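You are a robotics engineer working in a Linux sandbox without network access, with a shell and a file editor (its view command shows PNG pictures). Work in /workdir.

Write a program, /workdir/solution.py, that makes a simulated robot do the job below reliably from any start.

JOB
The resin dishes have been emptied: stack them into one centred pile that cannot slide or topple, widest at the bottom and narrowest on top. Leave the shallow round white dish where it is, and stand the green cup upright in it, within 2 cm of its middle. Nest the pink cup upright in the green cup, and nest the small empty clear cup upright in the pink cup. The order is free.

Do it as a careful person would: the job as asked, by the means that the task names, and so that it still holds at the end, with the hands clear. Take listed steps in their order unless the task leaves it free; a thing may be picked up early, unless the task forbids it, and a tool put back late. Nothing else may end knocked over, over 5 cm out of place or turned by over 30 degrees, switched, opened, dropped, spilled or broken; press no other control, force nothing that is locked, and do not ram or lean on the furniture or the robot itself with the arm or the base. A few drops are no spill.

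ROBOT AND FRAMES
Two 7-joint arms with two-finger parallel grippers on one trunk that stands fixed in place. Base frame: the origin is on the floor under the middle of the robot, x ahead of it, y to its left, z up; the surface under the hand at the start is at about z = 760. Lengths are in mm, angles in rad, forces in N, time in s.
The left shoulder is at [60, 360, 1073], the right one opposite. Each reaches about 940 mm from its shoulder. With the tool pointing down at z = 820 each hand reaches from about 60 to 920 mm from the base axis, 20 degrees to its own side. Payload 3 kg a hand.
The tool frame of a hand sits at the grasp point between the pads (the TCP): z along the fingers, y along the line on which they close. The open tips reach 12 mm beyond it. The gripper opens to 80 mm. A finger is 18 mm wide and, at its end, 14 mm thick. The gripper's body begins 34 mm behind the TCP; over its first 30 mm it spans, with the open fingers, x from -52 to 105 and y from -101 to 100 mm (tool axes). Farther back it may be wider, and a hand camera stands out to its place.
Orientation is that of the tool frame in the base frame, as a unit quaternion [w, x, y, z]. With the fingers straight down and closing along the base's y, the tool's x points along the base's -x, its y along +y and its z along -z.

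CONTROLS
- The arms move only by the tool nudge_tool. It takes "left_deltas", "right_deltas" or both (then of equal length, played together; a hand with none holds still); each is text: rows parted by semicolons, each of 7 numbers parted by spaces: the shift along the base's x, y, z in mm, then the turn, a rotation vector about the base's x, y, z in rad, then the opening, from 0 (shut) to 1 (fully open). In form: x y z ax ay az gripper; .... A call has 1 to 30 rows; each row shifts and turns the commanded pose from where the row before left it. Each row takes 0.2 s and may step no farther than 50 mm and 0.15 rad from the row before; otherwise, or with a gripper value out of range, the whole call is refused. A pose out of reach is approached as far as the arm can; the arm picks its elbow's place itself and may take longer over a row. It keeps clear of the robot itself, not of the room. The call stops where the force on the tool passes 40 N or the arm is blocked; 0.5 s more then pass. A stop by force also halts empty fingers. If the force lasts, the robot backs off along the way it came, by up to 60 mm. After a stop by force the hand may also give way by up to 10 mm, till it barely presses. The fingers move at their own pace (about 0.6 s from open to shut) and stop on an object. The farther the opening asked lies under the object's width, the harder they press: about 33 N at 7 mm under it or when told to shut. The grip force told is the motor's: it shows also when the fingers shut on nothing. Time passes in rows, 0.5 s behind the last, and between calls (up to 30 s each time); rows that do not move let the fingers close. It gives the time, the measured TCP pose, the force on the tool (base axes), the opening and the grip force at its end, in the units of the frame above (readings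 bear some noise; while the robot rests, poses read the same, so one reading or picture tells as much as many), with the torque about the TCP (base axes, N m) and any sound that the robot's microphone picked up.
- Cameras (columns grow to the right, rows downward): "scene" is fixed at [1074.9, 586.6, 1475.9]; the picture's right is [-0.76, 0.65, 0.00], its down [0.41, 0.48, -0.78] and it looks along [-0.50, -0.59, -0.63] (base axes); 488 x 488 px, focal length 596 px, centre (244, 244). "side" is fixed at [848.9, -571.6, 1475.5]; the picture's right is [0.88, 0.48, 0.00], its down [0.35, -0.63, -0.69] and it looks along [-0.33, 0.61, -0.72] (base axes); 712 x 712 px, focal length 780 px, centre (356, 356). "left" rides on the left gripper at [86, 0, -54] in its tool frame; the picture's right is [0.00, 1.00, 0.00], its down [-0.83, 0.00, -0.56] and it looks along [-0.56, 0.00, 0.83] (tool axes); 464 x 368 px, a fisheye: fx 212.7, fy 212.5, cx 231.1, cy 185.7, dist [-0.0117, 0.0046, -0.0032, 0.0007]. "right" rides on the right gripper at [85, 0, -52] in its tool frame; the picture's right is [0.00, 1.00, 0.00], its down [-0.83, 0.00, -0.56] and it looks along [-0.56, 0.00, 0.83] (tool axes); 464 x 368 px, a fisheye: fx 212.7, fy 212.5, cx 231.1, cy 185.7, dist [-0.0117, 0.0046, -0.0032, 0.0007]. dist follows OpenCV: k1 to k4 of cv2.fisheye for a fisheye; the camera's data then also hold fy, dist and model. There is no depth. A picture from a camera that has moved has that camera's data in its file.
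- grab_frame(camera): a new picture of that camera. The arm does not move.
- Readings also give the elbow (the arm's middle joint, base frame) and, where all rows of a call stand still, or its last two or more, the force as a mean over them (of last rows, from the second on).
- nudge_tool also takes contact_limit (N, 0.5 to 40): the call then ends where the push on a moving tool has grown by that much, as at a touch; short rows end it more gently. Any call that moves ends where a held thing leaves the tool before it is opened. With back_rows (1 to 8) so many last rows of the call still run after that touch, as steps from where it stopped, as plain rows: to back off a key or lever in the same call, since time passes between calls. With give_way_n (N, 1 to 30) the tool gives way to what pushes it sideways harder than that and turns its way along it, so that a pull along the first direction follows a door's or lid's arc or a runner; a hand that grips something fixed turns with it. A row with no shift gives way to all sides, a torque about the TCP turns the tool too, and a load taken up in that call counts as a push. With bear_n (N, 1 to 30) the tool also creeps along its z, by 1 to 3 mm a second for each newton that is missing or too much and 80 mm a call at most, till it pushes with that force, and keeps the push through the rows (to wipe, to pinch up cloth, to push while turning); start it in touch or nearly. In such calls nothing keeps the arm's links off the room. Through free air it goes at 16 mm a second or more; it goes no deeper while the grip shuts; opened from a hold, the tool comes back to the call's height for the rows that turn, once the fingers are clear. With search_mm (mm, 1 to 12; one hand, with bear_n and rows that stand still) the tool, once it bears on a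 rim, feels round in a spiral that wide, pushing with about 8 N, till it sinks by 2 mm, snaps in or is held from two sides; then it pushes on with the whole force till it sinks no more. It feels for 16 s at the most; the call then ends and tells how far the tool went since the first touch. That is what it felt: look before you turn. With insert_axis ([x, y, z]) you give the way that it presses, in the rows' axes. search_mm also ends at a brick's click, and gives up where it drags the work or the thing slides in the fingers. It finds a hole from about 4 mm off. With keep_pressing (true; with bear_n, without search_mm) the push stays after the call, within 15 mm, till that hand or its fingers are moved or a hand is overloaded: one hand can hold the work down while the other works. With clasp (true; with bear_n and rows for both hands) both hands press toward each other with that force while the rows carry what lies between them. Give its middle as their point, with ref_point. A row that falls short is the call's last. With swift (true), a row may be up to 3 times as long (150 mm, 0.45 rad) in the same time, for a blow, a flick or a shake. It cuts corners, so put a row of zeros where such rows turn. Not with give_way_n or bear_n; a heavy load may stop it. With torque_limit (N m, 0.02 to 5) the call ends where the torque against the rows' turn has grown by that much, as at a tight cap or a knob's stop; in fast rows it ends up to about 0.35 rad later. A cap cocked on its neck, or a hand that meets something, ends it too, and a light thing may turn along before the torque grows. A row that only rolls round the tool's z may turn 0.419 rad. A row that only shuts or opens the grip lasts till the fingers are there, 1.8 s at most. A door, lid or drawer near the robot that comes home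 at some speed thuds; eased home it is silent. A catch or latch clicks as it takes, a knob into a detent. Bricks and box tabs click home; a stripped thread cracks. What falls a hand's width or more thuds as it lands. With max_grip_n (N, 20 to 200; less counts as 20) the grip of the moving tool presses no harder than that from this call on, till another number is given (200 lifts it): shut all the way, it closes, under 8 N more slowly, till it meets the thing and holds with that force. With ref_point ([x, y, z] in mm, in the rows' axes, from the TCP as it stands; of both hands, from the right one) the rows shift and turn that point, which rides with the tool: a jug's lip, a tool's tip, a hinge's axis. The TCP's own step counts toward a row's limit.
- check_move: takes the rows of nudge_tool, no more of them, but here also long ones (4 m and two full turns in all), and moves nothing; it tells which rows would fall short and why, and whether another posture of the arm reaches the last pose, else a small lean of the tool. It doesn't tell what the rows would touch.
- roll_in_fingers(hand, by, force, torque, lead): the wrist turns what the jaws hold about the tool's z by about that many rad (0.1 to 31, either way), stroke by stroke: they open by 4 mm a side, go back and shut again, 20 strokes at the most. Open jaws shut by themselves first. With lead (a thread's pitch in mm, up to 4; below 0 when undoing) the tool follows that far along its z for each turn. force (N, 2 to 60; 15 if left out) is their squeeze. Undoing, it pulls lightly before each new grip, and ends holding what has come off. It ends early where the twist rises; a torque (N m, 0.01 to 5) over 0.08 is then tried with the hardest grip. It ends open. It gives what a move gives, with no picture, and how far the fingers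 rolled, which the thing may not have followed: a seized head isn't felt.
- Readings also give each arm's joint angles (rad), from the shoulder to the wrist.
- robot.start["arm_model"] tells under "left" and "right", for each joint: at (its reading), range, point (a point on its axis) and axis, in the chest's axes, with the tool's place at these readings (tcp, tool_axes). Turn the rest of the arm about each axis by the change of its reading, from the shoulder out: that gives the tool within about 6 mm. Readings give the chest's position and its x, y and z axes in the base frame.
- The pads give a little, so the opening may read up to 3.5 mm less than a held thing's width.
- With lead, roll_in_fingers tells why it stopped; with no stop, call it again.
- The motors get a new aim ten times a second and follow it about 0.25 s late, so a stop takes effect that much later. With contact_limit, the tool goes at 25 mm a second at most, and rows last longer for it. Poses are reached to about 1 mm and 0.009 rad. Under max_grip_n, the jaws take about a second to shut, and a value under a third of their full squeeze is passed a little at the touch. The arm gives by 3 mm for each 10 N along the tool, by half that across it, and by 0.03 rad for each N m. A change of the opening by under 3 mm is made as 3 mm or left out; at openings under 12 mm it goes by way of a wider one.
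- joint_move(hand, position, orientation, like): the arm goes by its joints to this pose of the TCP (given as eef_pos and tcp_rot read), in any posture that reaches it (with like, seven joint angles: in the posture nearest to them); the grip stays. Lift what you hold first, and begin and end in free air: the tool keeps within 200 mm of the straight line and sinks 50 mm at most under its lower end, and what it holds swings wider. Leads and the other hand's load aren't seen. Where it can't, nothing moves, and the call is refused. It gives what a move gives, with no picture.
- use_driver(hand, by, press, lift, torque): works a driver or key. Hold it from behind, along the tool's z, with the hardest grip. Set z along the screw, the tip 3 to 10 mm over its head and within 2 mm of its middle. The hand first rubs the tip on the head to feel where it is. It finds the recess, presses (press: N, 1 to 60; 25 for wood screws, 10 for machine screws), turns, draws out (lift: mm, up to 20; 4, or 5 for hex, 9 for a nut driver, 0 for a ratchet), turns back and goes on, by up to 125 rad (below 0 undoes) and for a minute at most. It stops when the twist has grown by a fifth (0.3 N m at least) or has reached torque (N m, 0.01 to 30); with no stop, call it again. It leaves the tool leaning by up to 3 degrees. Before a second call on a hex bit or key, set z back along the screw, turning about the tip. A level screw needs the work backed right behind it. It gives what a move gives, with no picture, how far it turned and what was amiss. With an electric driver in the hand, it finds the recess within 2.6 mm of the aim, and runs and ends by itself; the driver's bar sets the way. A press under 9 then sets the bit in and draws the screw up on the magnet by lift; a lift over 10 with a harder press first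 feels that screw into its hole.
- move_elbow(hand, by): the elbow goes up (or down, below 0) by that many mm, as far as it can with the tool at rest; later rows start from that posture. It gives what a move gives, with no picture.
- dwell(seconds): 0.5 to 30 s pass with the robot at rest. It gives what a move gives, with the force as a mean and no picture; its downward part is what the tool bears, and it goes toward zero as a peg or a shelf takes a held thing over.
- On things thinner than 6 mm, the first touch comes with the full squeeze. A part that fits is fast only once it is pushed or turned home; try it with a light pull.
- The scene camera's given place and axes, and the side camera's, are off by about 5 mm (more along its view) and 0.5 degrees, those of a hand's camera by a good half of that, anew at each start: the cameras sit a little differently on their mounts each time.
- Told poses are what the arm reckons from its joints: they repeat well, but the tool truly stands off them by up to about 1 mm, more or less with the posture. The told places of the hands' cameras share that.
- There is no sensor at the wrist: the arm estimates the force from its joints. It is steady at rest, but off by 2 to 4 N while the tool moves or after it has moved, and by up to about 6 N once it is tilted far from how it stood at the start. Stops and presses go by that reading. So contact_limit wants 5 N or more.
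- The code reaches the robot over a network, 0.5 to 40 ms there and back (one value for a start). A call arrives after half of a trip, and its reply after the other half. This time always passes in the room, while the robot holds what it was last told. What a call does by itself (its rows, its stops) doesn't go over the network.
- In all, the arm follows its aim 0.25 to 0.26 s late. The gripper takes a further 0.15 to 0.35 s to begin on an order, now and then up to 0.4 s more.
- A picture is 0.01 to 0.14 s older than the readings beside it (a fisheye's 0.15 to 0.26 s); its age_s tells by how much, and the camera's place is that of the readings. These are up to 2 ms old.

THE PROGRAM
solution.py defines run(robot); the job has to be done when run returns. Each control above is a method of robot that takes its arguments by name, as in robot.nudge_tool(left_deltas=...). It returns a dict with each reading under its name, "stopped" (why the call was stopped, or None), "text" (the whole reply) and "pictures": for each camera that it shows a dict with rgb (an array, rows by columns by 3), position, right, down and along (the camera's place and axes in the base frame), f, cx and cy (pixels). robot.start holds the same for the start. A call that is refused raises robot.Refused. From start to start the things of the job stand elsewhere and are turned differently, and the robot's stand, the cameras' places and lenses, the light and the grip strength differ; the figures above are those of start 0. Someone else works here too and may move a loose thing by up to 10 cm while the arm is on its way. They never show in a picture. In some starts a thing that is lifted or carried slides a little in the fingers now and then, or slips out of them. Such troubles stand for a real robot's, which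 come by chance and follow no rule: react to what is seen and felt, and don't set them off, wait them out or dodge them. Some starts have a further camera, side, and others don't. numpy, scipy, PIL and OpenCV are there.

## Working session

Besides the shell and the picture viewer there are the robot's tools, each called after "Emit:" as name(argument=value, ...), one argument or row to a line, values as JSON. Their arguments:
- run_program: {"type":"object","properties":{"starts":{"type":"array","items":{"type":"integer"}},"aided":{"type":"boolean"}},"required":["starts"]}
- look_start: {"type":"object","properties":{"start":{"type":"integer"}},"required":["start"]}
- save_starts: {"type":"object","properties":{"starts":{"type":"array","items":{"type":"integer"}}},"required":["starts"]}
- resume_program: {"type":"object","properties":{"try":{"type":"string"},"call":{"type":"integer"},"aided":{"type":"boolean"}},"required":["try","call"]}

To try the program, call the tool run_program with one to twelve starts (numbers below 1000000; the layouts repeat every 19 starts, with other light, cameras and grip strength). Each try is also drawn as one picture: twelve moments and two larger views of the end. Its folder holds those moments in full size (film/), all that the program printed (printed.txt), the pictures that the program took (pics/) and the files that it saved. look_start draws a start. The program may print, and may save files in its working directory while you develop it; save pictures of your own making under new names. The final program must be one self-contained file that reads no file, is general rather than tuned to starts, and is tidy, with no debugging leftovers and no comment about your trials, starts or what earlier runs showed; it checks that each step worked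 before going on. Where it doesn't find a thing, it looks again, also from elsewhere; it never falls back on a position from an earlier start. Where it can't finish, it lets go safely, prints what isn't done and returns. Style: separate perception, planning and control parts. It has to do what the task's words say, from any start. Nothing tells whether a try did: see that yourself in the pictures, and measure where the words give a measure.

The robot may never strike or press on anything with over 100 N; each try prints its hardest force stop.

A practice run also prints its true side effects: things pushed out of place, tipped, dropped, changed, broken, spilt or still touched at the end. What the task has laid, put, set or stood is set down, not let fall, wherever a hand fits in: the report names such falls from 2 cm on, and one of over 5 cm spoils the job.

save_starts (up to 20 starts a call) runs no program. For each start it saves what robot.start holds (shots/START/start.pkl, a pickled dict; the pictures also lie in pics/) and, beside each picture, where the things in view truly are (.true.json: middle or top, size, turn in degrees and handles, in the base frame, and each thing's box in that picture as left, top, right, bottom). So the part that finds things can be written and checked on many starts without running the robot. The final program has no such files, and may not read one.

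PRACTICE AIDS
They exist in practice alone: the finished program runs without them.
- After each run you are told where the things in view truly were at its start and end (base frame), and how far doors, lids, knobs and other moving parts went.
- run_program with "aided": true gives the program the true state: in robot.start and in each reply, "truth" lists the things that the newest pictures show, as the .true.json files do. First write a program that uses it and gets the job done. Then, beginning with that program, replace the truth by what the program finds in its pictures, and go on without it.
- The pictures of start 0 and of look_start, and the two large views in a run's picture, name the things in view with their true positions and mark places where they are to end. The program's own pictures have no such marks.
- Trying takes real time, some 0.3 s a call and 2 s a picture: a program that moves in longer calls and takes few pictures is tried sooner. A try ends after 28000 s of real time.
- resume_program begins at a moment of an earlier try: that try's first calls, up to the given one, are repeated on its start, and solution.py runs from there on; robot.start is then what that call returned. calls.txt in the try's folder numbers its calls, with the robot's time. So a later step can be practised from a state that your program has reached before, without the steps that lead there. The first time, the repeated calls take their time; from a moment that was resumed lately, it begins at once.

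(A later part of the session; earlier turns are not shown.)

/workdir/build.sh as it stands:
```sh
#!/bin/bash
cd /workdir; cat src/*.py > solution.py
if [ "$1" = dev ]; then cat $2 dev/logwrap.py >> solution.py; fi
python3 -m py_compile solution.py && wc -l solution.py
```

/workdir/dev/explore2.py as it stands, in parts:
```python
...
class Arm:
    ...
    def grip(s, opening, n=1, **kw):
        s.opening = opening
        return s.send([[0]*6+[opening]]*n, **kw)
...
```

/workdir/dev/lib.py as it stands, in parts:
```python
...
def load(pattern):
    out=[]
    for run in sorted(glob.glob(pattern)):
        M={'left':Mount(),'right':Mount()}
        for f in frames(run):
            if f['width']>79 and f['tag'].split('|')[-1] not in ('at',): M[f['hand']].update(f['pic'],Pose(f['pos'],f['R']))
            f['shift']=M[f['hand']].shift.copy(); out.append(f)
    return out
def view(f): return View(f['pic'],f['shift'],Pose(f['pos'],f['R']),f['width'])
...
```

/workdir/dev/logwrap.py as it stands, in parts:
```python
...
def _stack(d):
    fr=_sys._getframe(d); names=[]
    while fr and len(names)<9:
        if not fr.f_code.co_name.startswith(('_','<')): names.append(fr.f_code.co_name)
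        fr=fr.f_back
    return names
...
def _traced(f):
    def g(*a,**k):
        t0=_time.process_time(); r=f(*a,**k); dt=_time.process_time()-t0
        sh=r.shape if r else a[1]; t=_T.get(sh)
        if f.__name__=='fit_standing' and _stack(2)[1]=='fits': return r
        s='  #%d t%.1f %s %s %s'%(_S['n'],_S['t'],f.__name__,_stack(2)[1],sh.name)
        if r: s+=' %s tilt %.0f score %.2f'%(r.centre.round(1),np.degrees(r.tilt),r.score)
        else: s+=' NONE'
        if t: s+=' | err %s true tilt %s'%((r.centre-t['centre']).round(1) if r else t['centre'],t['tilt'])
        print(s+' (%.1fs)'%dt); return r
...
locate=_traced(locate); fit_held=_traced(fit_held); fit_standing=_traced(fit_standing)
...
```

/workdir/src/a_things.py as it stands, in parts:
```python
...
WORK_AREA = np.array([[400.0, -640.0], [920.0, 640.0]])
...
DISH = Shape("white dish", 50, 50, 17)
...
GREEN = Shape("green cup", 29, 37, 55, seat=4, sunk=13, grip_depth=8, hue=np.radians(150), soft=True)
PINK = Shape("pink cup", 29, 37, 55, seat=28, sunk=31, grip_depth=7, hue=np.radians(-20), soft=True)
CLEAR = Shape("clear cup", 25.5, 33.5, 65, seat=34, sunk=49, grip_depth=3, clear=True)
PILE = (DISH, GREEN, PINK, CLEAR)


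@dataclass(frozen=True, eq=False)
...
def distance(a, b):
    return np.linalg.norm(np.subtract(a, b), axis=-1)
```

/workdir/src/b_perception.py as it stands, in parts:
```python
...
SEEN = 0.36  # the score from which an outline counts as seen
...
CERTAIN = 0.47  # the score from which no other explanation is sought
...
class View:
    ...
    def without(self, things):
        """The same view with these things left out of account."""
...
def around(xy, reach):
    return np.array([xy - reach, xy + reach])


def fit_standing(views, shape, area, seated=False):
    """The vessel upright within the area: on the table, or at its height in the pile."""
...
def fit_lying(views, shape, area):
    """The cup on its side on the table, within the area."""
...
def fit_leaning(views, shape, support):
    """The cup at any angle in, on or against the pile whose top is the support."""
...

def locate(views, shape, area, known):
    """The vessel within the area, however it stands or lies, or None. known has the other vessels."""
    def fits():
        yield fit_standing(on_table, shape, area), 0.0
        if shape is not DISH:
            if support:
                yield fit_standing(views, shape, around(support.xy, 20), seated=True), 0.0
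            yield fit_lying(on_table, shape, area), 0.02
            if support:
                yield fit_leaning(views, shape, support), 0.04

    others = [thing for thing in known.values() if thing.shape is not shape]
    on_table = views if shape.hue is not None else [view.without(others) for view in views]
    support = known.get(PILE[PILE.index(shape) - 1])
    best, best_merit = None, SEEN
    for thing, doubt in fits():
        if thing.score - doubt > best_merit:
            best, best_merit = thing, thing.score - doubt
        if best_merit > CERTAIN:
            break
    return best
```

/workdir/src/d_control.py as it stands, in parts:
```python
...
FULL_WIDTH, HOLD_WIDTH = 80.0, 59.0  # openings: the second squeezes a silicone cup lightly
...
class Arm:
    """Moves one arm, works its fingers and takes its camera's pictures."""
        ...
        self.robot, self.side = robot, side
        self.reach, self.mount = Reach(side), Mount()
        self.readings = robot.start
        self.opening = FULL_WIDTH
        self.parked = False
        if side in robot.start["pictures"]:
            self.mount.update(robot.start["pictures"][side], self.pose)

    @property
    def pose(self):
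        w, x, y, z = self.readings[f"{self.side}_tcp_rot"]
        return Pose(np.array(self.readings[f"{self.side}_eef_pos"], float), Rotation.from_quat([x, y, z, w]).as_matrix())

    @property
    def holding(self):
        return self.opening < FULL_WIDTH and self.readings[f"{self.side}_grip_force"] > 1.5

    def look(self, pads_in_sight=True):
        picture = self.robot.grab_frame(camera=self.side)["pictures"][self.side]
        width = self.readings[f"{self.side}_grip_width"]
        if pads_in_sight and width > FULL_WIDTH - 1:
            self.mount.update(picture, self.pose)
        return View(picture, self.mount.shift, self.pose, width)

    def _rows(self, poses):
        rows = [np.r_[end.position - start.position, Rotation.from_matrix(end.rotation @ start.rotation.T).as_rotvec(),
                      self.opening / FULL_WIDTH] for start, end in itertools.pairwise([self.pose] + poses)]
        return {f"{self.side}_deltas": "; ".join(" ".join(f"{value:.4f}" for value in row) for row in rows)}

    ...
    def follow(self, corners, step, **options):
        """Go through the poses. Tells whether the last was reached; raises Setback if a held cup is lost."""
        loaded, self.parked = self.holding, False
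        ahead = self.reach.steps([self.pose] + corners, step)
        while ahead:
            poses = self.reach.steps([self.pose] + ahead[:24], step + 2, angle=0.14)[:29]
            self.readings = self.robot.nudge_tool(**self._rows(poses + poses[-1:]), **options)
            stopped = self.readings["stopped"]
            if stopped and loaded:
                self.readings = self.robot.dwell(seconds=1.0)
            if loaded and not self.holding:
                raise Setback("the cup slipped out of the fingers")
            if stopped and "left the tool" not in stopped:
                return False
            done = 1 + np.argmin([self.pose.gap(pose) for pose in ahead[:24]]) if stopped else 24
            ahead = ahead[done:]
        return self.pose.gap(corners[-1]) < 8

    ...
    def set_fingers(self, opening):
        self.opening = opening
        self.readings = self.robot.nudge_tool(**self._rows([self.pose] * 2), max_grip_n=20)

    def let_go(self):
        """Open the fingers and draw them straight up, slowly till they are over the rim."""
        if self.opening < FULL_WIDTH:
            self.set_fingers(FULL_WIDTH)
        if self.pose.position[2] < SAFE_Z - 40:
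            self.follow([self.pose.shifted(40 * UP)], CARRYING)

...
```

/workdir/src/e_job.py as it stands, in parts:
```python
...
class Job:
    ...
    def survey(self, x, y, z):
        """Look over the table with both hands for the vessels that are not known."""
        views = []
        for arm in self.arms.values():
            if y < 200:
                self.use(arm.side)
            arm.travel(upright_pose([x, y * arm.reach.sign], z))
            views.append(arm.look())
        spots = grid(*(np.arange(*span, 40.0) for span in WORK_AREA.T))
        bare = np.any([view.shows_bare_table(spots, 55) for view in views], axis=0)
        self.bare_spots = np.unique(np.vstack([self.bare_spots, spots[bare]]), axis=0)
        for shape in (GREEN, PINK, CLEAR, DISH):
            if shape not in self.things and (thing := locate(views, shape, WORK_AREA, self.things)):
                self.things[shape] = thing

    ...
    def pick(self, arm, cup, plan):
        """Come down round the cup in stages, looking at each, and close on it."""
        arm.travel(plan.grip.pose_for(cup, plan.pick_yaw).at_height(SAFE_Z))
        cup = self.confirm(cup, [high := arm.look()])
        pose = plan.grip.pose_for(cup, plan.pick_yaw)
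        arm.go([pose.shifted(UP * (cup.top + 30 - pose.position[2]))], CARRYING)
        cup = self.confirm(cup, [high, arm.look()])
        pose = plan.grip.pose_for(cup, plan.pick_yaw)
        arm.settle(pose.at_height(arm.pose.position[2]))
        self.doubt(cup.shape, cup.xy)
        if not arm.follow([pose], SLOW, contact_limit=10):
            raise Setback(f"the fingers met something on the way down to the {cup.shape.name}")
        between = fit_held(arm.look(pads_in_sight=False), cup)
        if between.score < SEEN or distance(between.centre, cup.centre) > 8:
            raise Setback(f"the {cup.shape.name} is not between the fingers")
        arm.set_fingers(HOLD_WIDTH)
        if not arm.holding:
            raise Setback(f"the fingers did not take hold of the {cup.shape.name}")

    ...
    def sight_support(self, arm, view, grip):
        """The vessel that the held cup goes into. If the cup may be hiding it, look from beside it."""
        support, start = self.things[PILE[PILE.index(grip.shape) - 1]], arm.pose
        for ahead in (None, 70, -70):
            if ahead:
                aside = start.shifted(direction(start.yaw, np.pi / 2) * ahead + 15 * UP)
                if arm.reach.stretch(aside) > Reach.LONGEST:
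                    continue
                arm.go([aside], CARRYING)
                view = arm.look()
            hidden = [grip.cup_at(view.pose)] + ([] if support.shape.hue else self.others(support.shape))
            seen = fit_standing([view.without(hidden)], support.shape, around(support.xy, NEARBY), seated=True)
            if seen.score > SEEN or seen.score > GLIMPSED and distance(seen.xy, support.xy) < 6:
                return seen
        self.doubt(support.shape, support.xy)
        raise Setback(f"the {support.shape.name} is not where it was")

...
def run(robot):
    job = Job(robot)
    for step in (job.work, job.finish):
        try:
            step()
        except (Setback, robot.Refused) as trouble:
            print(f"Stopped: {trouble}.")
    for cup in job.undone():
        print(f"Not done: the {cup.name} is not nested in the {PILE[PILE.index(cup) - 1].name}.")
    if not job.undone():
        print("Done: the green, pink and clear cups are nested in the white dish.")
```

View /workdir/runs/008_start0/film.png

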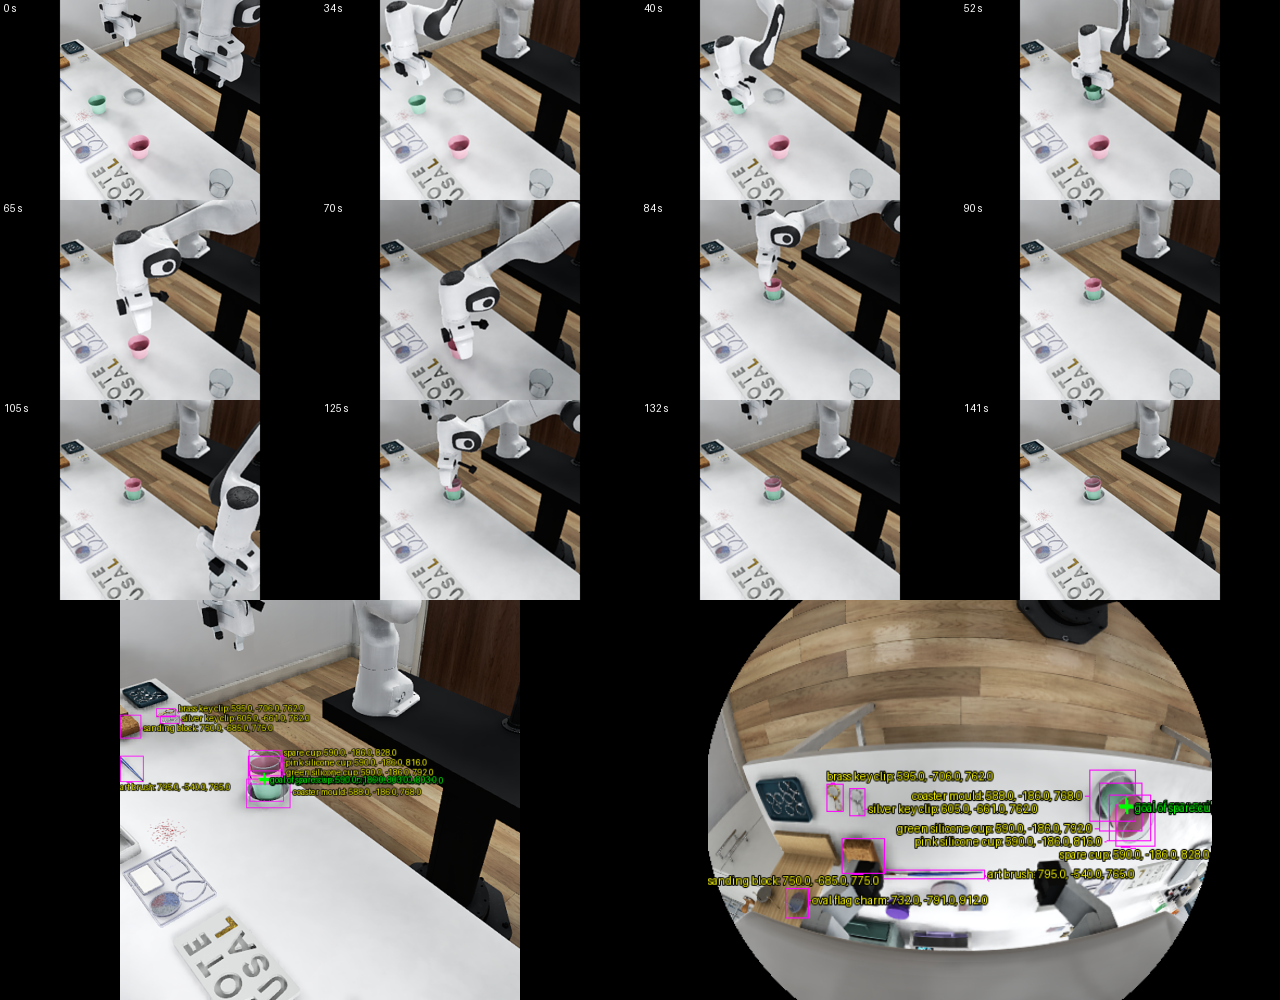

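```bash
cd /workdir && python3 - <<'EOF'
s=open('src/b_perception.py').read()
s=s[:s.index("def locate(")]+'''def locate(views, shape, area, known, enough=CERTAIN):
    """The vessel within the area, however it stands or lies, or None. known has the other vessels.
    The likelier ways to stand are tried first, till one scores enough."""
    def fits():
        standing = fit_standing(on_table, shape, area)
        if not support or distance(standing.xy, support.xy) > support.spread:
            yield standing, 0.0
        if support:
            yield fit_standing(views, shape, around(support.xy, 20), seated=True), 0.0
        if shape is not DISH:
            yield fit_lying(on_table, shape, area), 0.02
        if support:
            yield fit_leaning(views, shape, support), 0.04

    others = [thing for thing in known.values() if thing.shape is not shape]
    on_table = views if shape.hue is not None else [view.without(others) for view in views]
    support = known.get(BELOW.get(shape))
    if support and not np.all((area[0] - 60 < support.xy) & (support.xy < area[1] + 60)):
        support = None
    best, best_merit = None, SEEN
    for thing, doubt in fits():
        if thing.score - doubt > best_merit:
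            best, best_merit = thing, thing.score - doubt
        if best_merit > enough:
            break
    return best


'''
open('src/b_perception.py','w').write(s)
s=open('src/a_things.py').read()
s=s.replace("PILE = (DISH, GREEN, PINK, CLEAR)\n","PILE = (DISH, GREEN, PINK, CLEAR)\nBELOW = dict(zip(PILE[1:], PILE))\n")
open('src/a_things.py','w').write(s)
s=open('src/e_job.py').read()
s=s.replace("PILE[PILE.index(shape) - 1]","BELOW[shape]").replace("PILE[PILE.index(grip.shape) - 1]","BELOW[grip.shape]").replace("PILE[PILE.index(cup) - 1]","BELOW[cup]")
s=s.replace("locate(views, shape, WORK_AREA, self.things)","locate(views, shape, WORK_AREA, self.things, SEEN)")
open('src/e_job.py','w').write(s)
s=open('dev/logwrap.py').read()
s=s.replace("_stack(2)[1]=='fits'","_stack(2)[0]=='fits'").replace("f.__name__,_stack(2)[1]","f.__name__,_stack(2)[0]")
open('dev/logwrap.py','w').write(s)
EOF
./build.sh dev
cat > dev/digest.py <<'EOF'
import sys,glob,re
for run in sorted(glob.glob(sys.argv[1]+'*')):
    print('==',run)
    for l in open(run+'/out.txt'):
        l=l.rstrip()
        m=re.search(r'score ([\d.]+) \| err \[(.*?)\] true tilt (\S+)',l)
        if m:
            e=[abs(float(x)) for x in m.group(2).split()]; sc=float(m.group(1)); sv='survey' in l
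            if max(e)<(5 if sv else 2.8) and sc>(0.39 if ('sight' in l or sv) else 0.43) and float(m.group(3))<4 and ' tilt 0 ' in l or (max(e)<2.8 and 'fit_held' in l and sc>0.43 and float(m.group(3))<4): continue
        if l.startswith('PLAN') and 'pitch 0.0 ' in l and 'seat' in l: continue
        if l.startswith('Done'): continue
        print(l[:200])
EOF
```

```text
1089 solution.py
```

Emit:
run_program(
  starts=[2,7,9,12,17,20],
  aided=true,
)

```text
start 2: the program ran to its end; ended at 112 s after 80 calls; force stops 0; side effects: none; picture: runs/009_start2/film.png
truly, at the start (base frame, mm): green silicone cup middle [566.0, -157.0, 788.0], turned -43.0 degrees; coaster mould middle [606.0, -322.0, 768.0], turned -146.0 degrees; pink silicone cup middle [692.0, -23.0, 788.0], turned -23.0 degrees; spare cup middle [685.0, 224.0, 793.0], turned -101.0 degrees
truly, at the end (base frame, mm): green silicone cup middle [606.0, -322.0, 792.0], turned -62.0 degrees; coaster mould middle [606.0, -322.0, 768.0], turned -146.0 degrees; pink silicone cup middle [606.0, -322.0, 816.0], turned -39.0 degrees; spare cup middle [607.0, -321.0, 828.0], turned -144.0 degrees; stir stick middle [634.0, 632.0, 761.0], turned -94.0 degrees; timer dial middle [565.0, 740.0, 808.0], turned to 0.0 degrees (shut 0.0, open 355.0); stir stick middle [666.0, 640.0, 761.0], turned -89.0 degrees; kitchen timer middle [565.0, 740.0, 777.0], turned -90.0 degrees; silver key clip middle [605.0, -711.0, 762.0], turned -90.0 degrees; stir stick middle [698.0, 632.0, 761.0], turned -92.0 degrees; brass key clip middle [595.0, -756.0, 762.0], turned -90.0 degrees; stir stick middle [730.0, 640.0, 761.0], turned -87.0 degrees; art brush middle [795.0, -590.0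, 765.0], turned -88.0 degrees; kitchen scale tare button middle [809.0, 315.0, 779.0], slid to -0.0 (shut 0.0, open 2.0); sanding block middle [750.0, -735.0, 775.0], turned 0.0 degrees
truly, parts that move: kitchen scale tare button slides from 0 (shut) to 2 (open) mm: -0 at the start, -0 to -0 on the way, -0 at the end; letter mould left edge turns from 0 (shut) to 80 (open) degrees: 0 at the start, 0 to 0 on the way, 0 at the end; letter mould right edge turns from 0 (shut) to 80 (open) degrees: 0 at the start, 0 to 0 on the way, 0 at the end; charm mould right edge turns from 0 (shut) to 80 (open) degrees: -0 at the start, -0 to -0 on the way, -0 at the end; charm mould left edge turns from 0 (shut) to 80 (open) degrees: 0 at the start, 0 to 0 on the way, 0 at the end; timer dial turns from 0 (shut) to 355 (open) degrees: 0 at the start, 0 to 0 on the way, 0 at the end; silver key clip gate turns from 0 (shut) to 30 (open) degrees: -0 at the start, -0 to -0 on the way, -0 at the end; brass key clip gate turns from 0 (shut) to 30 (open) degrees: -0 at the start, -0 to -0 on the way, -0 at the end
Done: the green, pink and clear cups are nested in the white dish.

start 7: the program ran to its end; ended at 106 s after 79 calls; force stops 0; side effects: none; picture: runs/009_start7/film.png
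truly, at the start (base frame, mm): green silicone cup middle [574.0, -517.0, 788.0], turned -81.0 degrees; coaster mould middle [583.0, -237.0, 768.0], turned -125.0 degrees; pink silicone cup middle [610.0, 30.0, 788.0], turned -165.0 degrees; spare cup middle [593.0, 150.0, 793.0], turned -82.0 degrees; art brush middle [745.0, -590.0, 765.0], turned -88.0 degrees; silver key clip middle [555.0, -711.0, 762.0], turned -90.0 degrees
truly, at the end (base frame, mm): green silicone cup middle [584.0, -237.0, 792.0], turned -51.0 degrees; coaster mould middle [583.0, -237.0, 768.0], turned -125.0 degrees; pink silicone cup middle [584.0, -237.0, 816.0], turned 125.0 degrees; spare cup middle [583.0, -237.0, 828.0], turned -112.0 degrees; stir stick middle [584.0, 632.0, 761.0], turned -94.0 degrees; stir stick middle [616.0, 640.0, 761.0], turned -89.0 degrees; stir stick middle [648.0, 632.0, 761.0], turned -92.0 degrees; silver key clip middle [555.0, -711.0, 762.0], turned -90.0 degrees; kitchen timer middle [515.0, 740.0, 777.0], turned -90.0 degrees; stir stick middle [680.0, 640.0, 761.0], turned -87.0 degrees; brass key clip middle [545.0, -756.0, 762.0], turned -90.0 degrees; art brush middle [745.0, -590.0, 765.0], turned -88.0 degrees; kitchen scale tare button middle [759.0, 315.0, 779.0], slid to -0.0 (shut 0.0, open 2.0); sanding block middle [700.0, -735.0, 775.0], turned 0.0 degrees; oval flag charm middle [682.0, -841.0, 912.0], turned -90.0 degrees; rough glitter coaster middle [818.0, -555.0, 764.0], turned -90.0 degrees
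truly, parts that move: kitchen scale tare button slides from 0 (shut) to 2 (open) mm: -0 at the start, -0 to -0 on the way, -0 at the end; letter mould left edge turns from 0 (shut) to 80 (open) degrees: 0 at the start, 0 to 0 on the way, 0 at the end; letter mould right edge turns from 0 (shut) to 80 (open) degrees: 0 at the start, 0 to 0 on the way, 0 at the end; charm mould left edge turns from 0 (shut) to 80 (open) degrees: 0 at the start, 0 to 0 on the way, 0 at the end; charm mould right edge turns from 0 (shut) to 80 (open) degrees: -0 at the start, -0 to -0 on the way, -0 at the end; silver key clip gate turns from 0 (shut) to 30 (open) degrees: -0 at the start, -0 to -0 on the way, -0 at the end; brass key clip gate turns from 0 (shut) to 30 (open) degrees: -0 at the start, -0 to -0 on the way, -0 at the end; timer dial turns from 0 (shut) to 355 (open) degrees: 0 at the start, 0 to 0 on the way, 0 at the end
Done: the green, pink and clear cups are nested in the white dish.

start 9: the program ran to its end; ended at 146 s after 105 calls; force stops 0; side effects: none; picture: runs/009_start9/film.png
truly, at the start (base frame, mm): green silicone cup middle [604.0, -469.0, 788.0], turned -175.0 degrees; coaster mould middle [763.0, -343.0, 768.0], turned 40.0 degrees; pink silicone cup middle [673.0, 60.0, 788.0], turned -124.0 degrees; spare cup middle [760.0, 340.0, 793.0], turned 87.0 degrees; resin l letter middle [919.0, 77.0, 766.0], turned -90.0 degrees; letter mould right edge middle [944.0, 82.0, 765.0], turned to 0.0 degrees (shut 0.0, open 80.0); letter mould middle [945.0, 150.0, 765.0], turned -90.0 degrees; letter mould left edge middle [943.0, 216.0, 765.0], turned to 0.0 degrees (shut 0.0, open 80.0)
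truly, at the end (base frame, mm): green silicone cup middle [764.0, -343.0, 792.0], turned -165.0 degrees; coaster mould middle [763.0, -343.0, 768.0], turned 40.0 degrees; pink silicone cup middle [764.0, -344.0, 817.0], turned -154.0 degrees; spare cup middle [764.0, -342.0, 829.0], turned 24.0 degrees; silver key clip middle [655.0, -661.0, 762.0], turned -90.0 degrees; brass key clip middle [645.0, -706.0, 762.0], turned -90.0 degrees; stir stick middle [684.0, 682.0, 761.0], turned -94.0 degrees; timer dial middle [615.0, 790.0, 808.0], turned to 0.0 degrees (shut 0.0, open 355.0); stir stick middle [716.0, 690.0, 761.0], turned -89.0 degrees; kitchen timer middle [615.0, 790.0, 777.0], turned -90.0 degrees; stir stick middle [748.0, 682.0, 761.0], turned -92.0 degrees; oval flag charm middle [782.0, -791.0, 912.0], turned -90.0 degrees; key ring middle [614.0, -824.0, 766.0], turned 35.0 degrees
truly, parts that move: letter mould right edge turns from 0 (shut) to 80 (open) degrees: 0 at the start, 0 to 0 on the way, 0 at the end; letter mould left edge turns from 0 (shut) to 80 (open) degrees: 0 at the start, 0 to 0 on the way, 0 at the end; kitchen scale tare button slides from 0 (shut) to 2 (open) mm: -0 at the start, -0 to -0 on the way, -0 at the end; charm mould right edge turns from 0 (shut) to 80 (open) degrees: -0 at the start, -0 to -0 on the way, -0 at the end; charm mould left edge turns from 0 (shut) to 80 (open) degrees: 0 at the start, 0 to 0 on the way, 0 at the end; timer dial turns from 0 (shut) to 355 (open) degrees: 0 at the start, 0 to 0 on the way, 0 at the end; silver key clip gate turns from 0 (shut) to 30 (open) degrees: -0 at the start, -0 to -0 on the way, -0 at the end
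Done: the green, pink and clear cups are nested in the white dish.

start 12: the program ran to its end; ended at 140 s after 115 calls; force stops 0; side effects: none; picture: runs/009_start12/film.png
truly, at the start (base frame, mm): green silicone cup middle [615.0, -314.0, 788.0], turned 51.0 degrees; coaster mould middle [606.0, -46.0, 768.0], turned -9.0 degrees; pink silicone cup middle [724.0, 82.0, 788.0], turned 173.0 degrees; spare cup middle [738.0, 276.0, 793.0], turned 144.0 degrees; charm mould right edge middle [945.0, -193.0, 762.0], turned to -0.0 degrees (shut 0.0, open 80.0); charm mould middle [945.0, -130.0, 764.0], turned -90.0 degrees
truly, at the end (base frame, mm): green silicone cup middle [609.0, -46.0, 792.0], turned 84.0 degrees; coaster mould middle [606.0, -46.0, 768.0], turned -9.0 degrees; pink silicone cup middle [609.0, -46.0, 816.0], turned 165.0 degrees; spare cup middle [608.0, -46.0, 828.0], turned 115.0 degrees; silver key clip middle [655.0, -711.0, 762.0], turned -90.0 degrees; brass key clip middle [645.0, -756.0, 762.0], turned -90.0 degrees
truly, parts that move: charm mould right edge turns from 0 (shut) to 80 (open) degrees: -0 at the start, -0 to -0 on the way, -0 at the end; kitchen scale tare button slides from 0 (shut) to 2 (open) mm: -0 at the start, -0 to -0 on the way, -0 at the end; letter mould left edge turns from 0 (shut) to 80 (open) degrees: 0 at the start, 0 to 0 on the way, 0 at the end; letter mould right edge turns from 0 (shut) to 80 (open) degrees: 0 at the start, 0 to 0 on the way, 0 at the end; charm mould left edge turns from 0 (shut) to 80 (open) degrees: 0 at the start, 0 to 0 on the way, 0 at the end; timer dial turns from 0 (shut) to 355 (open) degrees: 0 at the start, 0 to 0 on the way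, 0 at the end
Setback: the cup slipped out of the fingers.
Setback: the cup slipped out of the fingers.
Done: the green, pink and clear cups are nested in the white dish.

start 17: the program ran to its end; ended at 121 s after 80 calls; force stops 0; side effects: none; picture: runs/009_start17/film.png
truly, at the start (base frame, mm): green silicone cup middle [719.0, -325.0, 788.0], turned 167.0 degrees; coaster mould middle [808.0, -7.0, 768.0], turned 2.0 degrees; pink silicone cup middle [626.0, 129.0, 788.0], turned 21.0 degrees; spare cup middle [722.0, 435.0, 793.0], turned 89.0 degrees
truly, at the end (base frame, mm): green silicone cup middle [809.0, -8.0, 792.0], turned -173.0 degrees; coaster mould middle [808.0, -7.0, 768.0], turned 2.0 degrees; pink silicone cup middle [809.0, -8.0, 816.0], turned 9.0 degrees; spare cup middle [809.0, -8.0, 829.0], turned 49.0 degrees; silver key clip middle [655.0, -611.0, 762.0], turned -90.0 degrees; brass key clip middle [645.0, -656.0, 762.0], turned -90.0 degrees; oval flag charm middle [782.0, -741.0, 912.0], turned -90.0 degrees; stir stick middle [684.0, 732.0, 761.0], turned -94.0 degrees; key ring middle [669.0, -751.0, 766.0], turned -90.0 degrees; key ring middle [642.0, -774.0, 766.0], turned -65.0 degrees; sanding block middle [800.0, -635.0, 775.0], turned 0.0 degrees; fittings tray middle [645.0, -790.0, 768.0], turned -90.0 degrees; key ring middle [671.0, -784.0, 766.0], turned -50.0 degrees; key ring middle [641.0, -803.0, 766.0], turned -40.0 degrees; art brush middle [845.0, -490.0, 765.0], turned -88.0 degrees
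truly, parts that move: kitchen scale tare button slides from 0 (shut) to 2 (open) mm: -0 at the start, -0 to -0 on the way, -0 at the end; letter mould left edge turns from 0 (shut) to 80 (open) degrees: 0 at the start, 0 to 0 on the way, 0 at the end; letter mould right edge turns from 0 (shut) to 80 (open) degrees: 0 at the start, 0 to 0 on the way, 0 at the end; charm mould left edge turns from 0 (shut) to 80 (open) degrees: 0 at the start, 0 to 0 on the way, 0 at the end; charm mould right edge turns from 0 (shut) to 80 (open) degrees: -0 at the start, -0 to -0 on the way, -0 at the end; silver key clip gate turns from 0 (shut) to 30 (open) degrees: -0 at the start, -0 to -0 on the way, -0 at the end
Done: the green, pink and clear cups are nested in the white dish.

start 20: the program ran to its end; ended at 109 s after 82 calls; force stops 0; side effects: none; picture: runs/009_start20/film.png
truly, at the start (base frame, mm): green silicone cup middle [694.0, -395.0, 788.0], turned 63.0 degrees; coaster mould middle [560.0, -175.0, 768.0], turned 91.0 degrees; pink silicone cup middle [528.0, 31.0, 788.0], turned -144.0 degrees; spare cup middle [556.0, 335.0, 793.0], turned 135.0 degrees; kitchen scale tare button middle [759.0, 315.0, 779.0], slid to -0.0 (shut 0.0, open 2.0); resin l letter middle [819.0, 27.0, 766.0], turned -90.0 degrees; letter mould left edge middle [843.0, 166.0, 765.0], turned to 0.0 degrees (shut 0.0, open 80.0); letter mould middle [845.0, 100.0, 765.0], turned -90.0 degrees; letter mould right edge middle [844.0, 32.0, 765.0], turned to 0.0 degrees (shut 0.0, open 80.0)
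truly, at the end (base frame, mm): green silicone cup middle [561.0, -175.0, 792.0], turned 83.0 degrees; coaster mould middle [560.0, -175.0, 768.0], turned 91.0 degrees; pink silicone cup middle [561.0, -175.0, 817.0], turned -164.0 degrees; spare cup middle [561.0, -175.0, 829.0], turned 86.0 degrees; stir stick middle [584.0, 632.0, 761.0], turned -94.0 degrees; stir stick middle [616.0, 640.0, 761.0], turned -89.0 degrees; timer dial middle [515.0, 740.0, 808.0], turned to 0.0 degrees (shut 0.0, open 355.0); stir stick middle [648.0, 632.0, 761.0], turned -92.0 degrees; silver key clip middle [555.0, -711.0, 762.0], turned -90.0 degrees; kitchen timer middle [515.0, 740.0, 777.0], turned -90.0 degrees; stir stick middle [680.0, 640.0, 761.0], turned -87.0 degrees; brass key clip middle [545.0, -756.0, 762.0], turned -90.0 degrees; art brush middle [745.0, -590.0, 765.0], turned -88.0 degrees; kitchen scale tare button middle [759.0, 315.0, 779.0], slid to -0.0 (shut 0.0, open 2.0); sanding block middle [700.0, -735.0, 775.0], turned 0.0 degrees; oval flag charm middle [682.0, -841.0, 912.0], turned -90.0 degrees
truly, parts that move: kitchen scale tare button slides from 0 (shut) to 2 (open) mm: -0 at the start, -0 to -0 on the way, -0 at the end; letter mould left edge turns from 0 (shut) to 80 (open) degrees: 0 at the start, 0 to 0 on the way, 0 at the end; letter mould right edge turns from 0 (shut) to 80 (open) degrees: 0 at the start, 0 to 0 on the way, 0 at the end; charm mould left edge turns from 0 (shut) to 80 (open) degrees: 0 at the start, 0 to 0 on the way, 0 at the end; charm mould right edge turns from 0 (shut) to 80 (open) degrees: -0 at the start, -0 to -0 on the way, -0 at the end; timer dial turns from 0 (shut) to 355 (open) degrees: 0 at the start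, 0 to 0 on the way, 0 at the end
Done: the green, pink and clear cups are nested in the white dish.
```

```bash
cd /workdir && python3 dev/digest.py runs/009_
```

```text
== runs/009_start12
  #44 t57.5 STOP follow<go<transfer<advance: stopped in row 3 (left hand): the held thing left the tool; the commanded pose is now the measured one
Setback: the cup slipped out of the fingers.
  #62 t75.4 STOP follow<go<transfer<advance: stopped in row 3 (left hand): the held thing left the tool; the commanded pose is now the measured one
Setback: the cup slipped out of the fingers.
  #78 t92.1 STOP set_fingers<pick<transfer<advance: stopped in row 2 (left hand): the held thing left the tool; the commanded pose is now the measured one
END [([606.0, -46.0, 768.0], 0), ([609.0, -46.0, 792.0], 0), ([609.0, -46.0, 816.0], 0), ([608.0, -46.0, 828.0], 1)]
== runs/009_start17
  #9 t17.0 locate inspect white dish [809.4  -8.  768.5] tilt 0 score 0.42 | err [ 1.4 -1.   0.5] true tilt 0 (0.2s)
PLAN green cup right pitch 0.3 yaws 0.00 0.35 seat effort 4.9 (1.0s)
  #23 t34.7 fit_standing sight_support white dish [809.8  -7.3 768.5] tilt 0 score 0.39 | err [ 1.8 -0.3  0.5] true tilt 0 (0.1s)
PLAN pink cup right pitch 0.3 yaws 0.70 0.35 seat effort 7.7 (1.0s)
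PLAN clear cup left pitch 0.42 yaws 0.17 -0.52 seat effort 8.2 (1.1s)
  #79 t107.3 locate inspect clear cup [808.7  -9.  826.5] tilt 0 score 0.43 | err [-0.3 -1.  -2.5] true tilt 1 (10.2s)
END [([808.0, -7.0, 768.0], 0), ([809.0, -8.0, 792.0], 0), ([809.0, -8.0, 816.0], 1), ([809.0, -8.0, 829.0], 1)]
== runs/009_start2
PLAN clear cup right pitch 0.42 yaws 0.70 0.17 seat effort 9.2 (1.5s)
END [([606.0, -322.0, 768.0], 0), ([606.0, -322.0, 792.0], 0), ([606.0, -322.0, 816.0], 0), ([607.0, -321.0, 828.0], 2)]
== runs/009_start20
END [([560.0, -175.0, 768.0], 0), ([561.0, -175.0, 792.0], 0), ([561.0, -175.0, 817.0], 0), ([561.0, -175.0, 829.0], 1)]
== runs/009_start7
END [([583.0, -237.0, 768.0], 0), ([584.0, -237.0, 792.0], 0), ([584.0, -237.0, 816.0], 0), ([583.0, -237.0, 828.0], 1)]
== runs/009_start9
PLAN clear cup left pitch 0.0 yaws 0.00 -0.52 [680. -40.] effort 15.4 (1.5s)
  #95 t131.5 fit_held check_grip clear cup [ 763.5 -342.3  885.4] tilt 1 score 0.43 | err [ 0.5  1.7 -1.6] true tilt 4 (0.1s)
END [([763.0, -343.0, 768.0], 0), ([764.0, -343.0, 792.0], 0), ([764.0, -344.0, 817.0], 0), ([764.0, -342.0, 829.0], 3)]
```

```bash
cd /workdir && cat > dev/show.py <<'EOF'
import sys,pickle,numpy as np
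N={'green silicone cup':'G','pink silicone cup':'P','spare cup':'C','coaster mould':'D'}
log=pickle.load(open(sys.argv[1]+'/log.pkl','rb')); a,b=int(sys.argv[2]),int(sys.argv[3]); which=sys.argv[4]; hand='left'
for i,(name,kw,r,tag) in enumerate(log):
    for k in kw:
        if k.endswith('_deltas'): hand=k[:-7]
    if not a<=i<=b: continue
    s='%3d %-6s %-28s'%(i,name[:6],tag[:28])
    if 'left_eef_pos' in r: s+=' t%.1f %s %s w%.1f g%.1f F%s'%(r['time'],hand[0],r[hand+'_eef_pos'],r[hand+'_grip_width'],r[hand+'_grip_force'],np.round(r[hand+'_ft_force']).astype(int))
    for t in r.get('truth',[]):
        if N.get(t['name'],'-') in which: s+=' %s%s/%s'%(N[t['name']],[int(x) for x in t['centre']],t['tilt'])
    if r.get('stopped'): s+=' STOP'
    for k in r:
        if 'sound' in k or 'heard' in k: s+=' %s=%s'%(k,r[k])
    print(s)
EOF
python3 dev/show.py runs/009_start12 40 46 P; python3 dev/show.py runs/009_start12 59 64 P; python3 dev/show.py runs/009_start12 76 88 P
python3 - <<'EOF'
import pickle,glob
for run in sorted(glob.glob('/workdir/runs/009_*')):
    log=pickle.load(open(run+'/log.pkl','rb')); out=[]
    for i,(name,kw,r,tag) in enumerate(log):
        if name=='nudge_tool':
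            h=[k[:-7] for k in kw if k.endswith('_deltas')][0]
            if r[h+'_grip_width']<75: out.append('%.1f/%.1f'%(r[h+'_grip_width'],r[h+'_grip_force']))
            elif out and out[-1]!='|': out.append('|')
    print(run[-7:],' '.join(out))
EOF
```

```text
 40 nudge_ follow<go<settle<pick<transf t52.8 l [723.8, 81.7, 844.8] w79.9 g0.1 F[2 0 2] P[724, 82, 788]/0
 41 nudge_ follow<pick<transfer<advance t55.0 l [724.4, 81.2, 808.3] w79.9 g0.0 F[ 1 -2  0] P[724, 82, 788]/0
 42 grab_f look<pick<transfer<advance<w P[724, 82, 788]/0
 43 nudge_ set_fingers<pick<transfer<ad t56.4 l [724.5, 81.1, 808.7] w64.6 g14.7 F[ 1 -2  0] P[724, 81, 788]/0
 44 nudge_ follow<go<transfer<advance<w t57.5 l [724.3, 81.6, 835.4] w54.4 g16.8 F[0 1 0] P[724, 82, 813]/0 STOP
 45 dwell  follow<go<transfer<advance<w t59.0 l [724.2, 81.5, 835.4] w59.2 g0.0 F[0 1 1] P[723, 79, 788]/0
 46 nudge_ set_fingers<let_go<transfer< t60.3 l [724.2, 81.6, 835.4] w79.9 g0.1 F[0 1 1] P[723, 79, 788]/0
 59 nudge_ follow<pick<transfer<advance t72.7 l [723.1, 77.4, 807.8] w79.9 g0.0 F[2 1 1] P[723, 79, 788]/0
 60 grab_f look<pick<transfer<advance<w P[723, 79, 788]/0
 61 nudge_ set_fingers<pick<transfer<ad t74.2 l [722.8, 77.7, 808.0] w62.2 g9.3 F[2 0 2] P[722, 79, 788]/0
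 62 nudge_ follow<go<transfer<advance<w t75.4 l [722.5, 77.5, 835.1] w58.8 g0.1 F[0 2 0] P[722, 78, 788]/0 STOP
 63 dwell  follow<go<transfer<advance<w t76.9 l [722.6, 77.5, 835.2] w58.8 g0.0 F[0 2 0] P[722, 78, 788]/0
 64 nudge_ set_fingers<let_go<transfer< t78.2 l [722.5, 77.5, 835.2] w79.6 g0.1 F[0 2 0] P[722, 78, 788]/0
 76 nudge_ follow<pick<transfer<advance t89.6 l [721.7, 78.4, 807.9] w79.6 g0.0 F[-1  2  1] P[722, 78, 788]/0
 77 grab_f look<pick<transfer<advance<w P[722, 78, 788]/0
 78 nudge_ set_fingers<pick<transfer<ad t92.1 l [721.5, 79.1, 808.5] w54.4 g17.1 F[-2  2  3] P[722, 79, 788]/0 STOP
 79 nudge_ follow<go<transfer<advance<w t93.2 l [721.5, 79.2, 835.7] w60.5 g6.2 F[-1  2  0] P[722, 79, 815]/0
 80 grab_f look<transfer<advance<work<r P[722, 79, 815]/0
 81 nudge_ follow<go<carry<aim<transfer t96.6 l [607.0, -45.2, 877.6] w60.5 g5.7 F[1 3 0] P[607, -45, 857]/0
 82 grab_f look<aim<transfer<advance<wo P[607, -45, 857]/0
 83 nudge_ follow<go<settle<set_down<tr t97.7 l [608.5, -45.7, 877.6] w60.5 g6.3 F[ 1  3 -1] P[609, -46, 857]/0
 84 nudge_ follow<set_down<transfer<adv t100.6 l [608.5, -45.5, 835.7] w59.5 g7.3 F[0 2 3] P[609, -46, 815]/0
 85 nudge_ set_fingers<let_go<set_down< t101.9 l [608.5, -45.5, 835.7] w79.9 g0.0 F[0 2 3] P[609, -46, 816]/0
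 86 nudge_ follow<let_go<set_down<trans t103.2 l [608.5, -45.4, 875.6] w79.9 g0.0 F[1 1 0] P[609, -46, 816]/0
 87 nudge_ follow<let_go<transfer<advan t104.5 l [609.0, -45.2, 915.3] w79.9 g0.0 F[0 0 0] P[609, -46, 816]/0
 88 nudge_ follow<go<travel<inspect<fin t105.8 l [581.3, -81.8, 930.3] w79.9 g0.0 F[0 2 0] P[609, -46, 816]/0
start12 62.9/17.3 59.8/6.4 59.8/6.4 59.8/6.2 59.8/7.0 | 64.6/14.7 54.4/16.8 | 62.2/9.3 58.8/0.1 | 54.4/17.1 60.5/6.2 60.5/5.7 60.5/6.3 59.5/7.3 | 64.6/19.6 64.3/18.8 64.3/19.0 64.3/19.7 64.3/19.0 64.3/19.7 |
start17 63.8/8.9 60.3/8.2 60.3/7.5 60.3/8.0 | 60.3/7.4 60.3/7.3 60.3/7.4 60.3/7.8 60.3/7.7 60.3/7.6 | 65.0/17.3 65.0/17.5 65.0/18.2 65.0/17.3 65.0/17.7 65.0/17.8 |
_start2 61.0/9.7 61.0/9.8 61.0/9.2 61.0/8.9 61.0/8.9 61.0/9.4 | 61.0/12.0 60.5/9.6 61.0/7.4 61.0/7.6 61.0/7.6 61.0/8.0 | 66.0/17.2 66.0/16.8 66.0/17.2 66.0/16.4 66.0/16.3 66.0/16.5 66.0/17.3 |
start20 63.1/8.9 60.9/8.6 60.9/8.5 60.9/8.1 60.9/7.9 60.9/8.6 | 60.5/8.3 60.3/8.1 60.3/7.8 60.3/8.3 60.3/8.1 60.3/7.9 | 65.1/17.5 65.1/17.2 65.1/17.5 65.1/17.4 65.1/17.2 65.1/17.2 65.3/17.7 |
_start7 62.6/7.7 62.0/7.2 62.0/7.0 62.0/6.8 61.7/6.9 61.7/6.6 | 62.3/6.9 62.0/6.7 62.0/6.7 62.0/6.8 62.0/7.1 62.0/7.0 | 65.7/16.7 67.0/19.0 65.7/17.0 65.7/16.5 65.7/17.0 65.7/16.4 |
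_start9 61.8/15.3 60.3/9.6 60.3/9.3 60.3/9.5 60.3/9.3 | 60.9/7.8 60.6/8.0 60.6/7.6 60.6/7.8 60.6/7.5 60.6/7.6 60.6/7.7 | 65.8/17.7 65.8/18.0 65.5/19.1 65.5/19.5 65.5/19.7 65.5/19.6 | 64.7/17.2 64.4/20.7 64.1/19.3 64.1/19.0 64.1/19.7 64.1/19.6 |
```

```bash
cd /workdir && cat > dev/t_grip.py <<'EOF'
def run(robot):
    arm=Arm(robot,'left'); p0=arm.pose
    def st(r): return '%.1f/%.1f%s'%(r['left_grip_width'],r['left_grip_force'],'!' if r['stopped'] else '')
    for lim,width in ((20,59),(20,59),(20,59),(20,59),(200,59),(200,59),(200,59),(200,59),(200,62),(200,56),(20,63),(20,63),(40,59),(40,59)):
        arm.opening=width; r=arm.readings=robot.nudge_tool(**arm._rows([arm.pose]),max_grip_n=lim); t0=r['time']; out=[st(r)]
        for k in range(5): r=arm.readings=robot.dwell(seconds=0.5); out.append(st(r))
        arm.opening=80; r=arm.readings=robot.nudge_tool(**arm._rows([arm.pose]*2))
        t=[t for t in r.get('truth',[]) if 'pink' in t['name']]
        print('Setback',lim,width,' '.join(out),t[0]['centre'] if t else '')
EOF
./build.sh dev dev/t_grip.py
```

```text
1098 solution.py
```

Emit:
resume_program(
  try="runs/009_start12",
  call=41,
  aided=true,
)

```text
start 12: the program ran to its end; ended at 162 s after 98 calls; force stops 0; side effects: none; picture: runs/010_start12/film.png
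truly, at the start (base frame, mm): green silicone cup middle [615.0, -314.0, 788.0], turned 51.0 degrees; coaster mould middle [606.0, -46.0, 768.0], turned -9.0 degrees; pink silicone cup middle [724.0, 82.0, 788.0], turned 173.0 degrees; spare cup middle [738.0, 276.0, 793.0], turned 144.0 degrees; charm mould right edge middle [945.0, -193.0, 762.0], turned to -0.0 degrees (shut 0.0, open 80.0); charm mould middle [945.0, -130.0, 764.0], turned -90.0 degrees
truly, at the end (base frame, mm): green silicone cup middle [608.0, -45.0, 792.0], turned 82.0 degrees; coaster mould middle [606.0, -46.0, 768.0], turned -9.0 degrees; pink silicone cup middle [725.0, 81.0, 788.0], turned 174.0 degrees; spare cup middle [738.0, 276.0, 793.0], turned 144.0 degrees; resin l letter middle [919.0, 26.0, 766.0], turned -90.0 degrees; letter mould middle [945.0, 100.0, 765.0], turned -90.0 degrees; letter mould right edge middle [944.0, 32.0, 765.0], turned to 0.0 degrees (shut 0.0, open 80.0); letter mould left edge middle [943.0, 166.0, 765.0], turned to 0.0 degrees (shut 0.0, open 80.0); charm mould left edge middle [945.0, -68.0, 762.0], turned to 0.0 degrees (shut 0.0, open 80.0); kitchen scale tare button middle [859.0, 315.0, 779.0], slid to -0.0 (shut 0.0, open 2.0); round flag charm middle [972.0, -88.0, 765.0], turned -90.0 degrees; charm mould middle [945.0, -130.0, 764.0], turned -90.0 degrees; white resin blank middle [973.0, -168.0, 765.0], turned -90.0 degrees; charm mould right edge middle [945.0, -193.0, 762.0], turned to -0.0 degrees (shut 0.0, open 80.0); kitchen scale middle [945.0, 370.0, 769.0], turned -90.0 degrees; silver key clip middle [655.0, -711.0, 762.0], turned -90.0 degrees
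truly, parts that move: charm mould right edge turns from 0 (shut) to 80 (open) degrees: -0 at the start, -0 to -0 on the way, -0 at the end; kitchen scale tare button slides from 0 (shut) to 2 (open) mm: -0 at the start, -0 to -0 on the way, -0 at the end; letter mould left edge turns from 0 (shut) to 80 (open) degrees: 0 at the start, 0 to 0 on the way, 0 at the end; letter mould right edge turns from 0 (shut) to 80 (open) degrees: 0 at the start, 0 to 0 on the way, 0 at the end; charm mould left edge turns from 0 (shut) to 80 (open) degrees: 0 at the start, 0 to 0 on the way, 0 at the end; timer dial turns from 0 (shut) to 355 (open) degrees: 0 at the start, 0 to 0 on the way, 0 at the end
Setback 20 59 64.9/16.3 54.7/17.9 60.2/8.0 59.8/7.6 59.8/7.6 59.8/7.6 [724.0, 82.0, 788.0]
Setback 20 59 60.5/7.8 60.5/8.3 60.5/7.7 60.5/8.0 60.5/8.1 60.5/7.8 [724.0, 81.0, 788.0]
Setback 20 59 66.6/9.8 60.5/7.8 60.5/8.1 60.5/7.6 60.5/8.5 60.5/7.8 [724.0, 81.0, 788.0]
Setback 20 59 60.5/8.1 60.5/8.1 60.5/8.4 60.5/8.0 60.5/8.1 60.5/8.0 [724.0, 81.0, 788.0]
Setback 200 59 59.8/11.9 60.9/6.1 59.8/7.8 60.2/7.4 60.2/7.4 60.2/7.7 [724.0, 81.0, 788.0]
Setback 200 59 59.2/9.9 61.2/7.2 59.8/8.2 59.8/7.2 59.8/7.9 59.8/7.8 [724.0, 81.0, 788.0]
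Setback 200 59 59.2/11.2 60.9/6.3 59.8/7.8 59.8/7.8 59.8/7.5 59.8/7.5 [725.0, 81.0, 788.0]
Setback 200 59 58.8/11.0 58.1/9.7 58.1/10.0 58.1/9.8 58.1/9.8 58.1/9.8 [725.0, 81.0, 788.0]
Setback 200 62 62.6/8.0 63.6/3.9 61.9/0.0 63.2/5.2 63.2/4.9 63.2/4.9 [725.0, 81.0, 788.0]
Setback 200 56 56.8/13.0 57.8/10.8 57.8/10.3 57.8/10.5 57.8/11.0 57.8/9.9 [725.0, 81.0, 788.0]
Setback 20 63 63.9/9.5 64.3/4.5 57.5/12.9 64.3/4.8 64.3/3.9 64.3/4.1 [725.0, 81.0, 788.0]
Setback 20 63 66.3/12.7 63.9/5.2 63.9/4.7 63.9/5.2 63.9/4.5 63.9/5.0 [725.0, 81.0, 788.0]
Setback 40 59 60.5/13.9 61.2/6.8 58.5/30.9 61.5/6.3 59.8/8.2 59.8/8.2 [725.0, 81.0, 788.0]
Setback 40 59 58.8/10.6 60.9/7.0 60.2/7.7 60.2/7.5 60.2/7.8 60.2/7.7 [725.0, 81.0, 788.0]
```

```bash
cd /workdir && python3 - <<'EOF'
s=open('src/d_control.py').read()
s=s.replace('''    def let_go(self):''','''    def take_hold(self):
        """Close on a cup and wait till its wall has given and the grip is steady. Tells whether it is held."""
        self.set_fingers(HOLD_WIDTH)
        grips = []
        while len(grips) < 3 or len(grips) < 10 and np.ptp(grips[-3:], axis=0).max() > 2:
            self.readings = self.robot.dwell(seconds=0.5)
            grips.append((2 * self.width, self.grip_force))
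        return self.holding

    def let_go(self):''')
s=s.replace('''    @property
    def holding(self):
        return self.opening < FULL_WIDTH and self.readings[f"{self.side}_grip_force"] > 1.5
''','''    @property
    def width(self):
        return self.readings[f"{self.side}_grip_width"]

    @property
    def grip_force(self):
        return self.readings[f"{self.side}_grip_force"]

    @property
    def holding(self):
        return self.opening < FULL_WIDTH and self.grip_force > 1.5
''')
s=s.replace('''        width = self.readings[f"{self.side}_grip_width"]
        if pads_in_sight and width > FULL_WIDTH - 1:''','''        if pads_in_sight and self.width > FULL_WIDTH - 1:''').replace("self.pose, width)","self.pose, self.width)")
s=s.replace('''            if stopped and loaded:
                self.readings''','''            if loaded and (stopped or not self.holding):
                self.readings''')
open('src/d_control.py','w').write(s)
s=open('src/e_job.py').read()
s=s.replace('''        arm.set_fingers(HOLD_WIDTH)
        if not arm.holding:''','''        if not arm.take_hold():''')
open('src/e_job.py','w').write(s)
EOF
./build.sh dev
```

```text
1104 solution.py
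```

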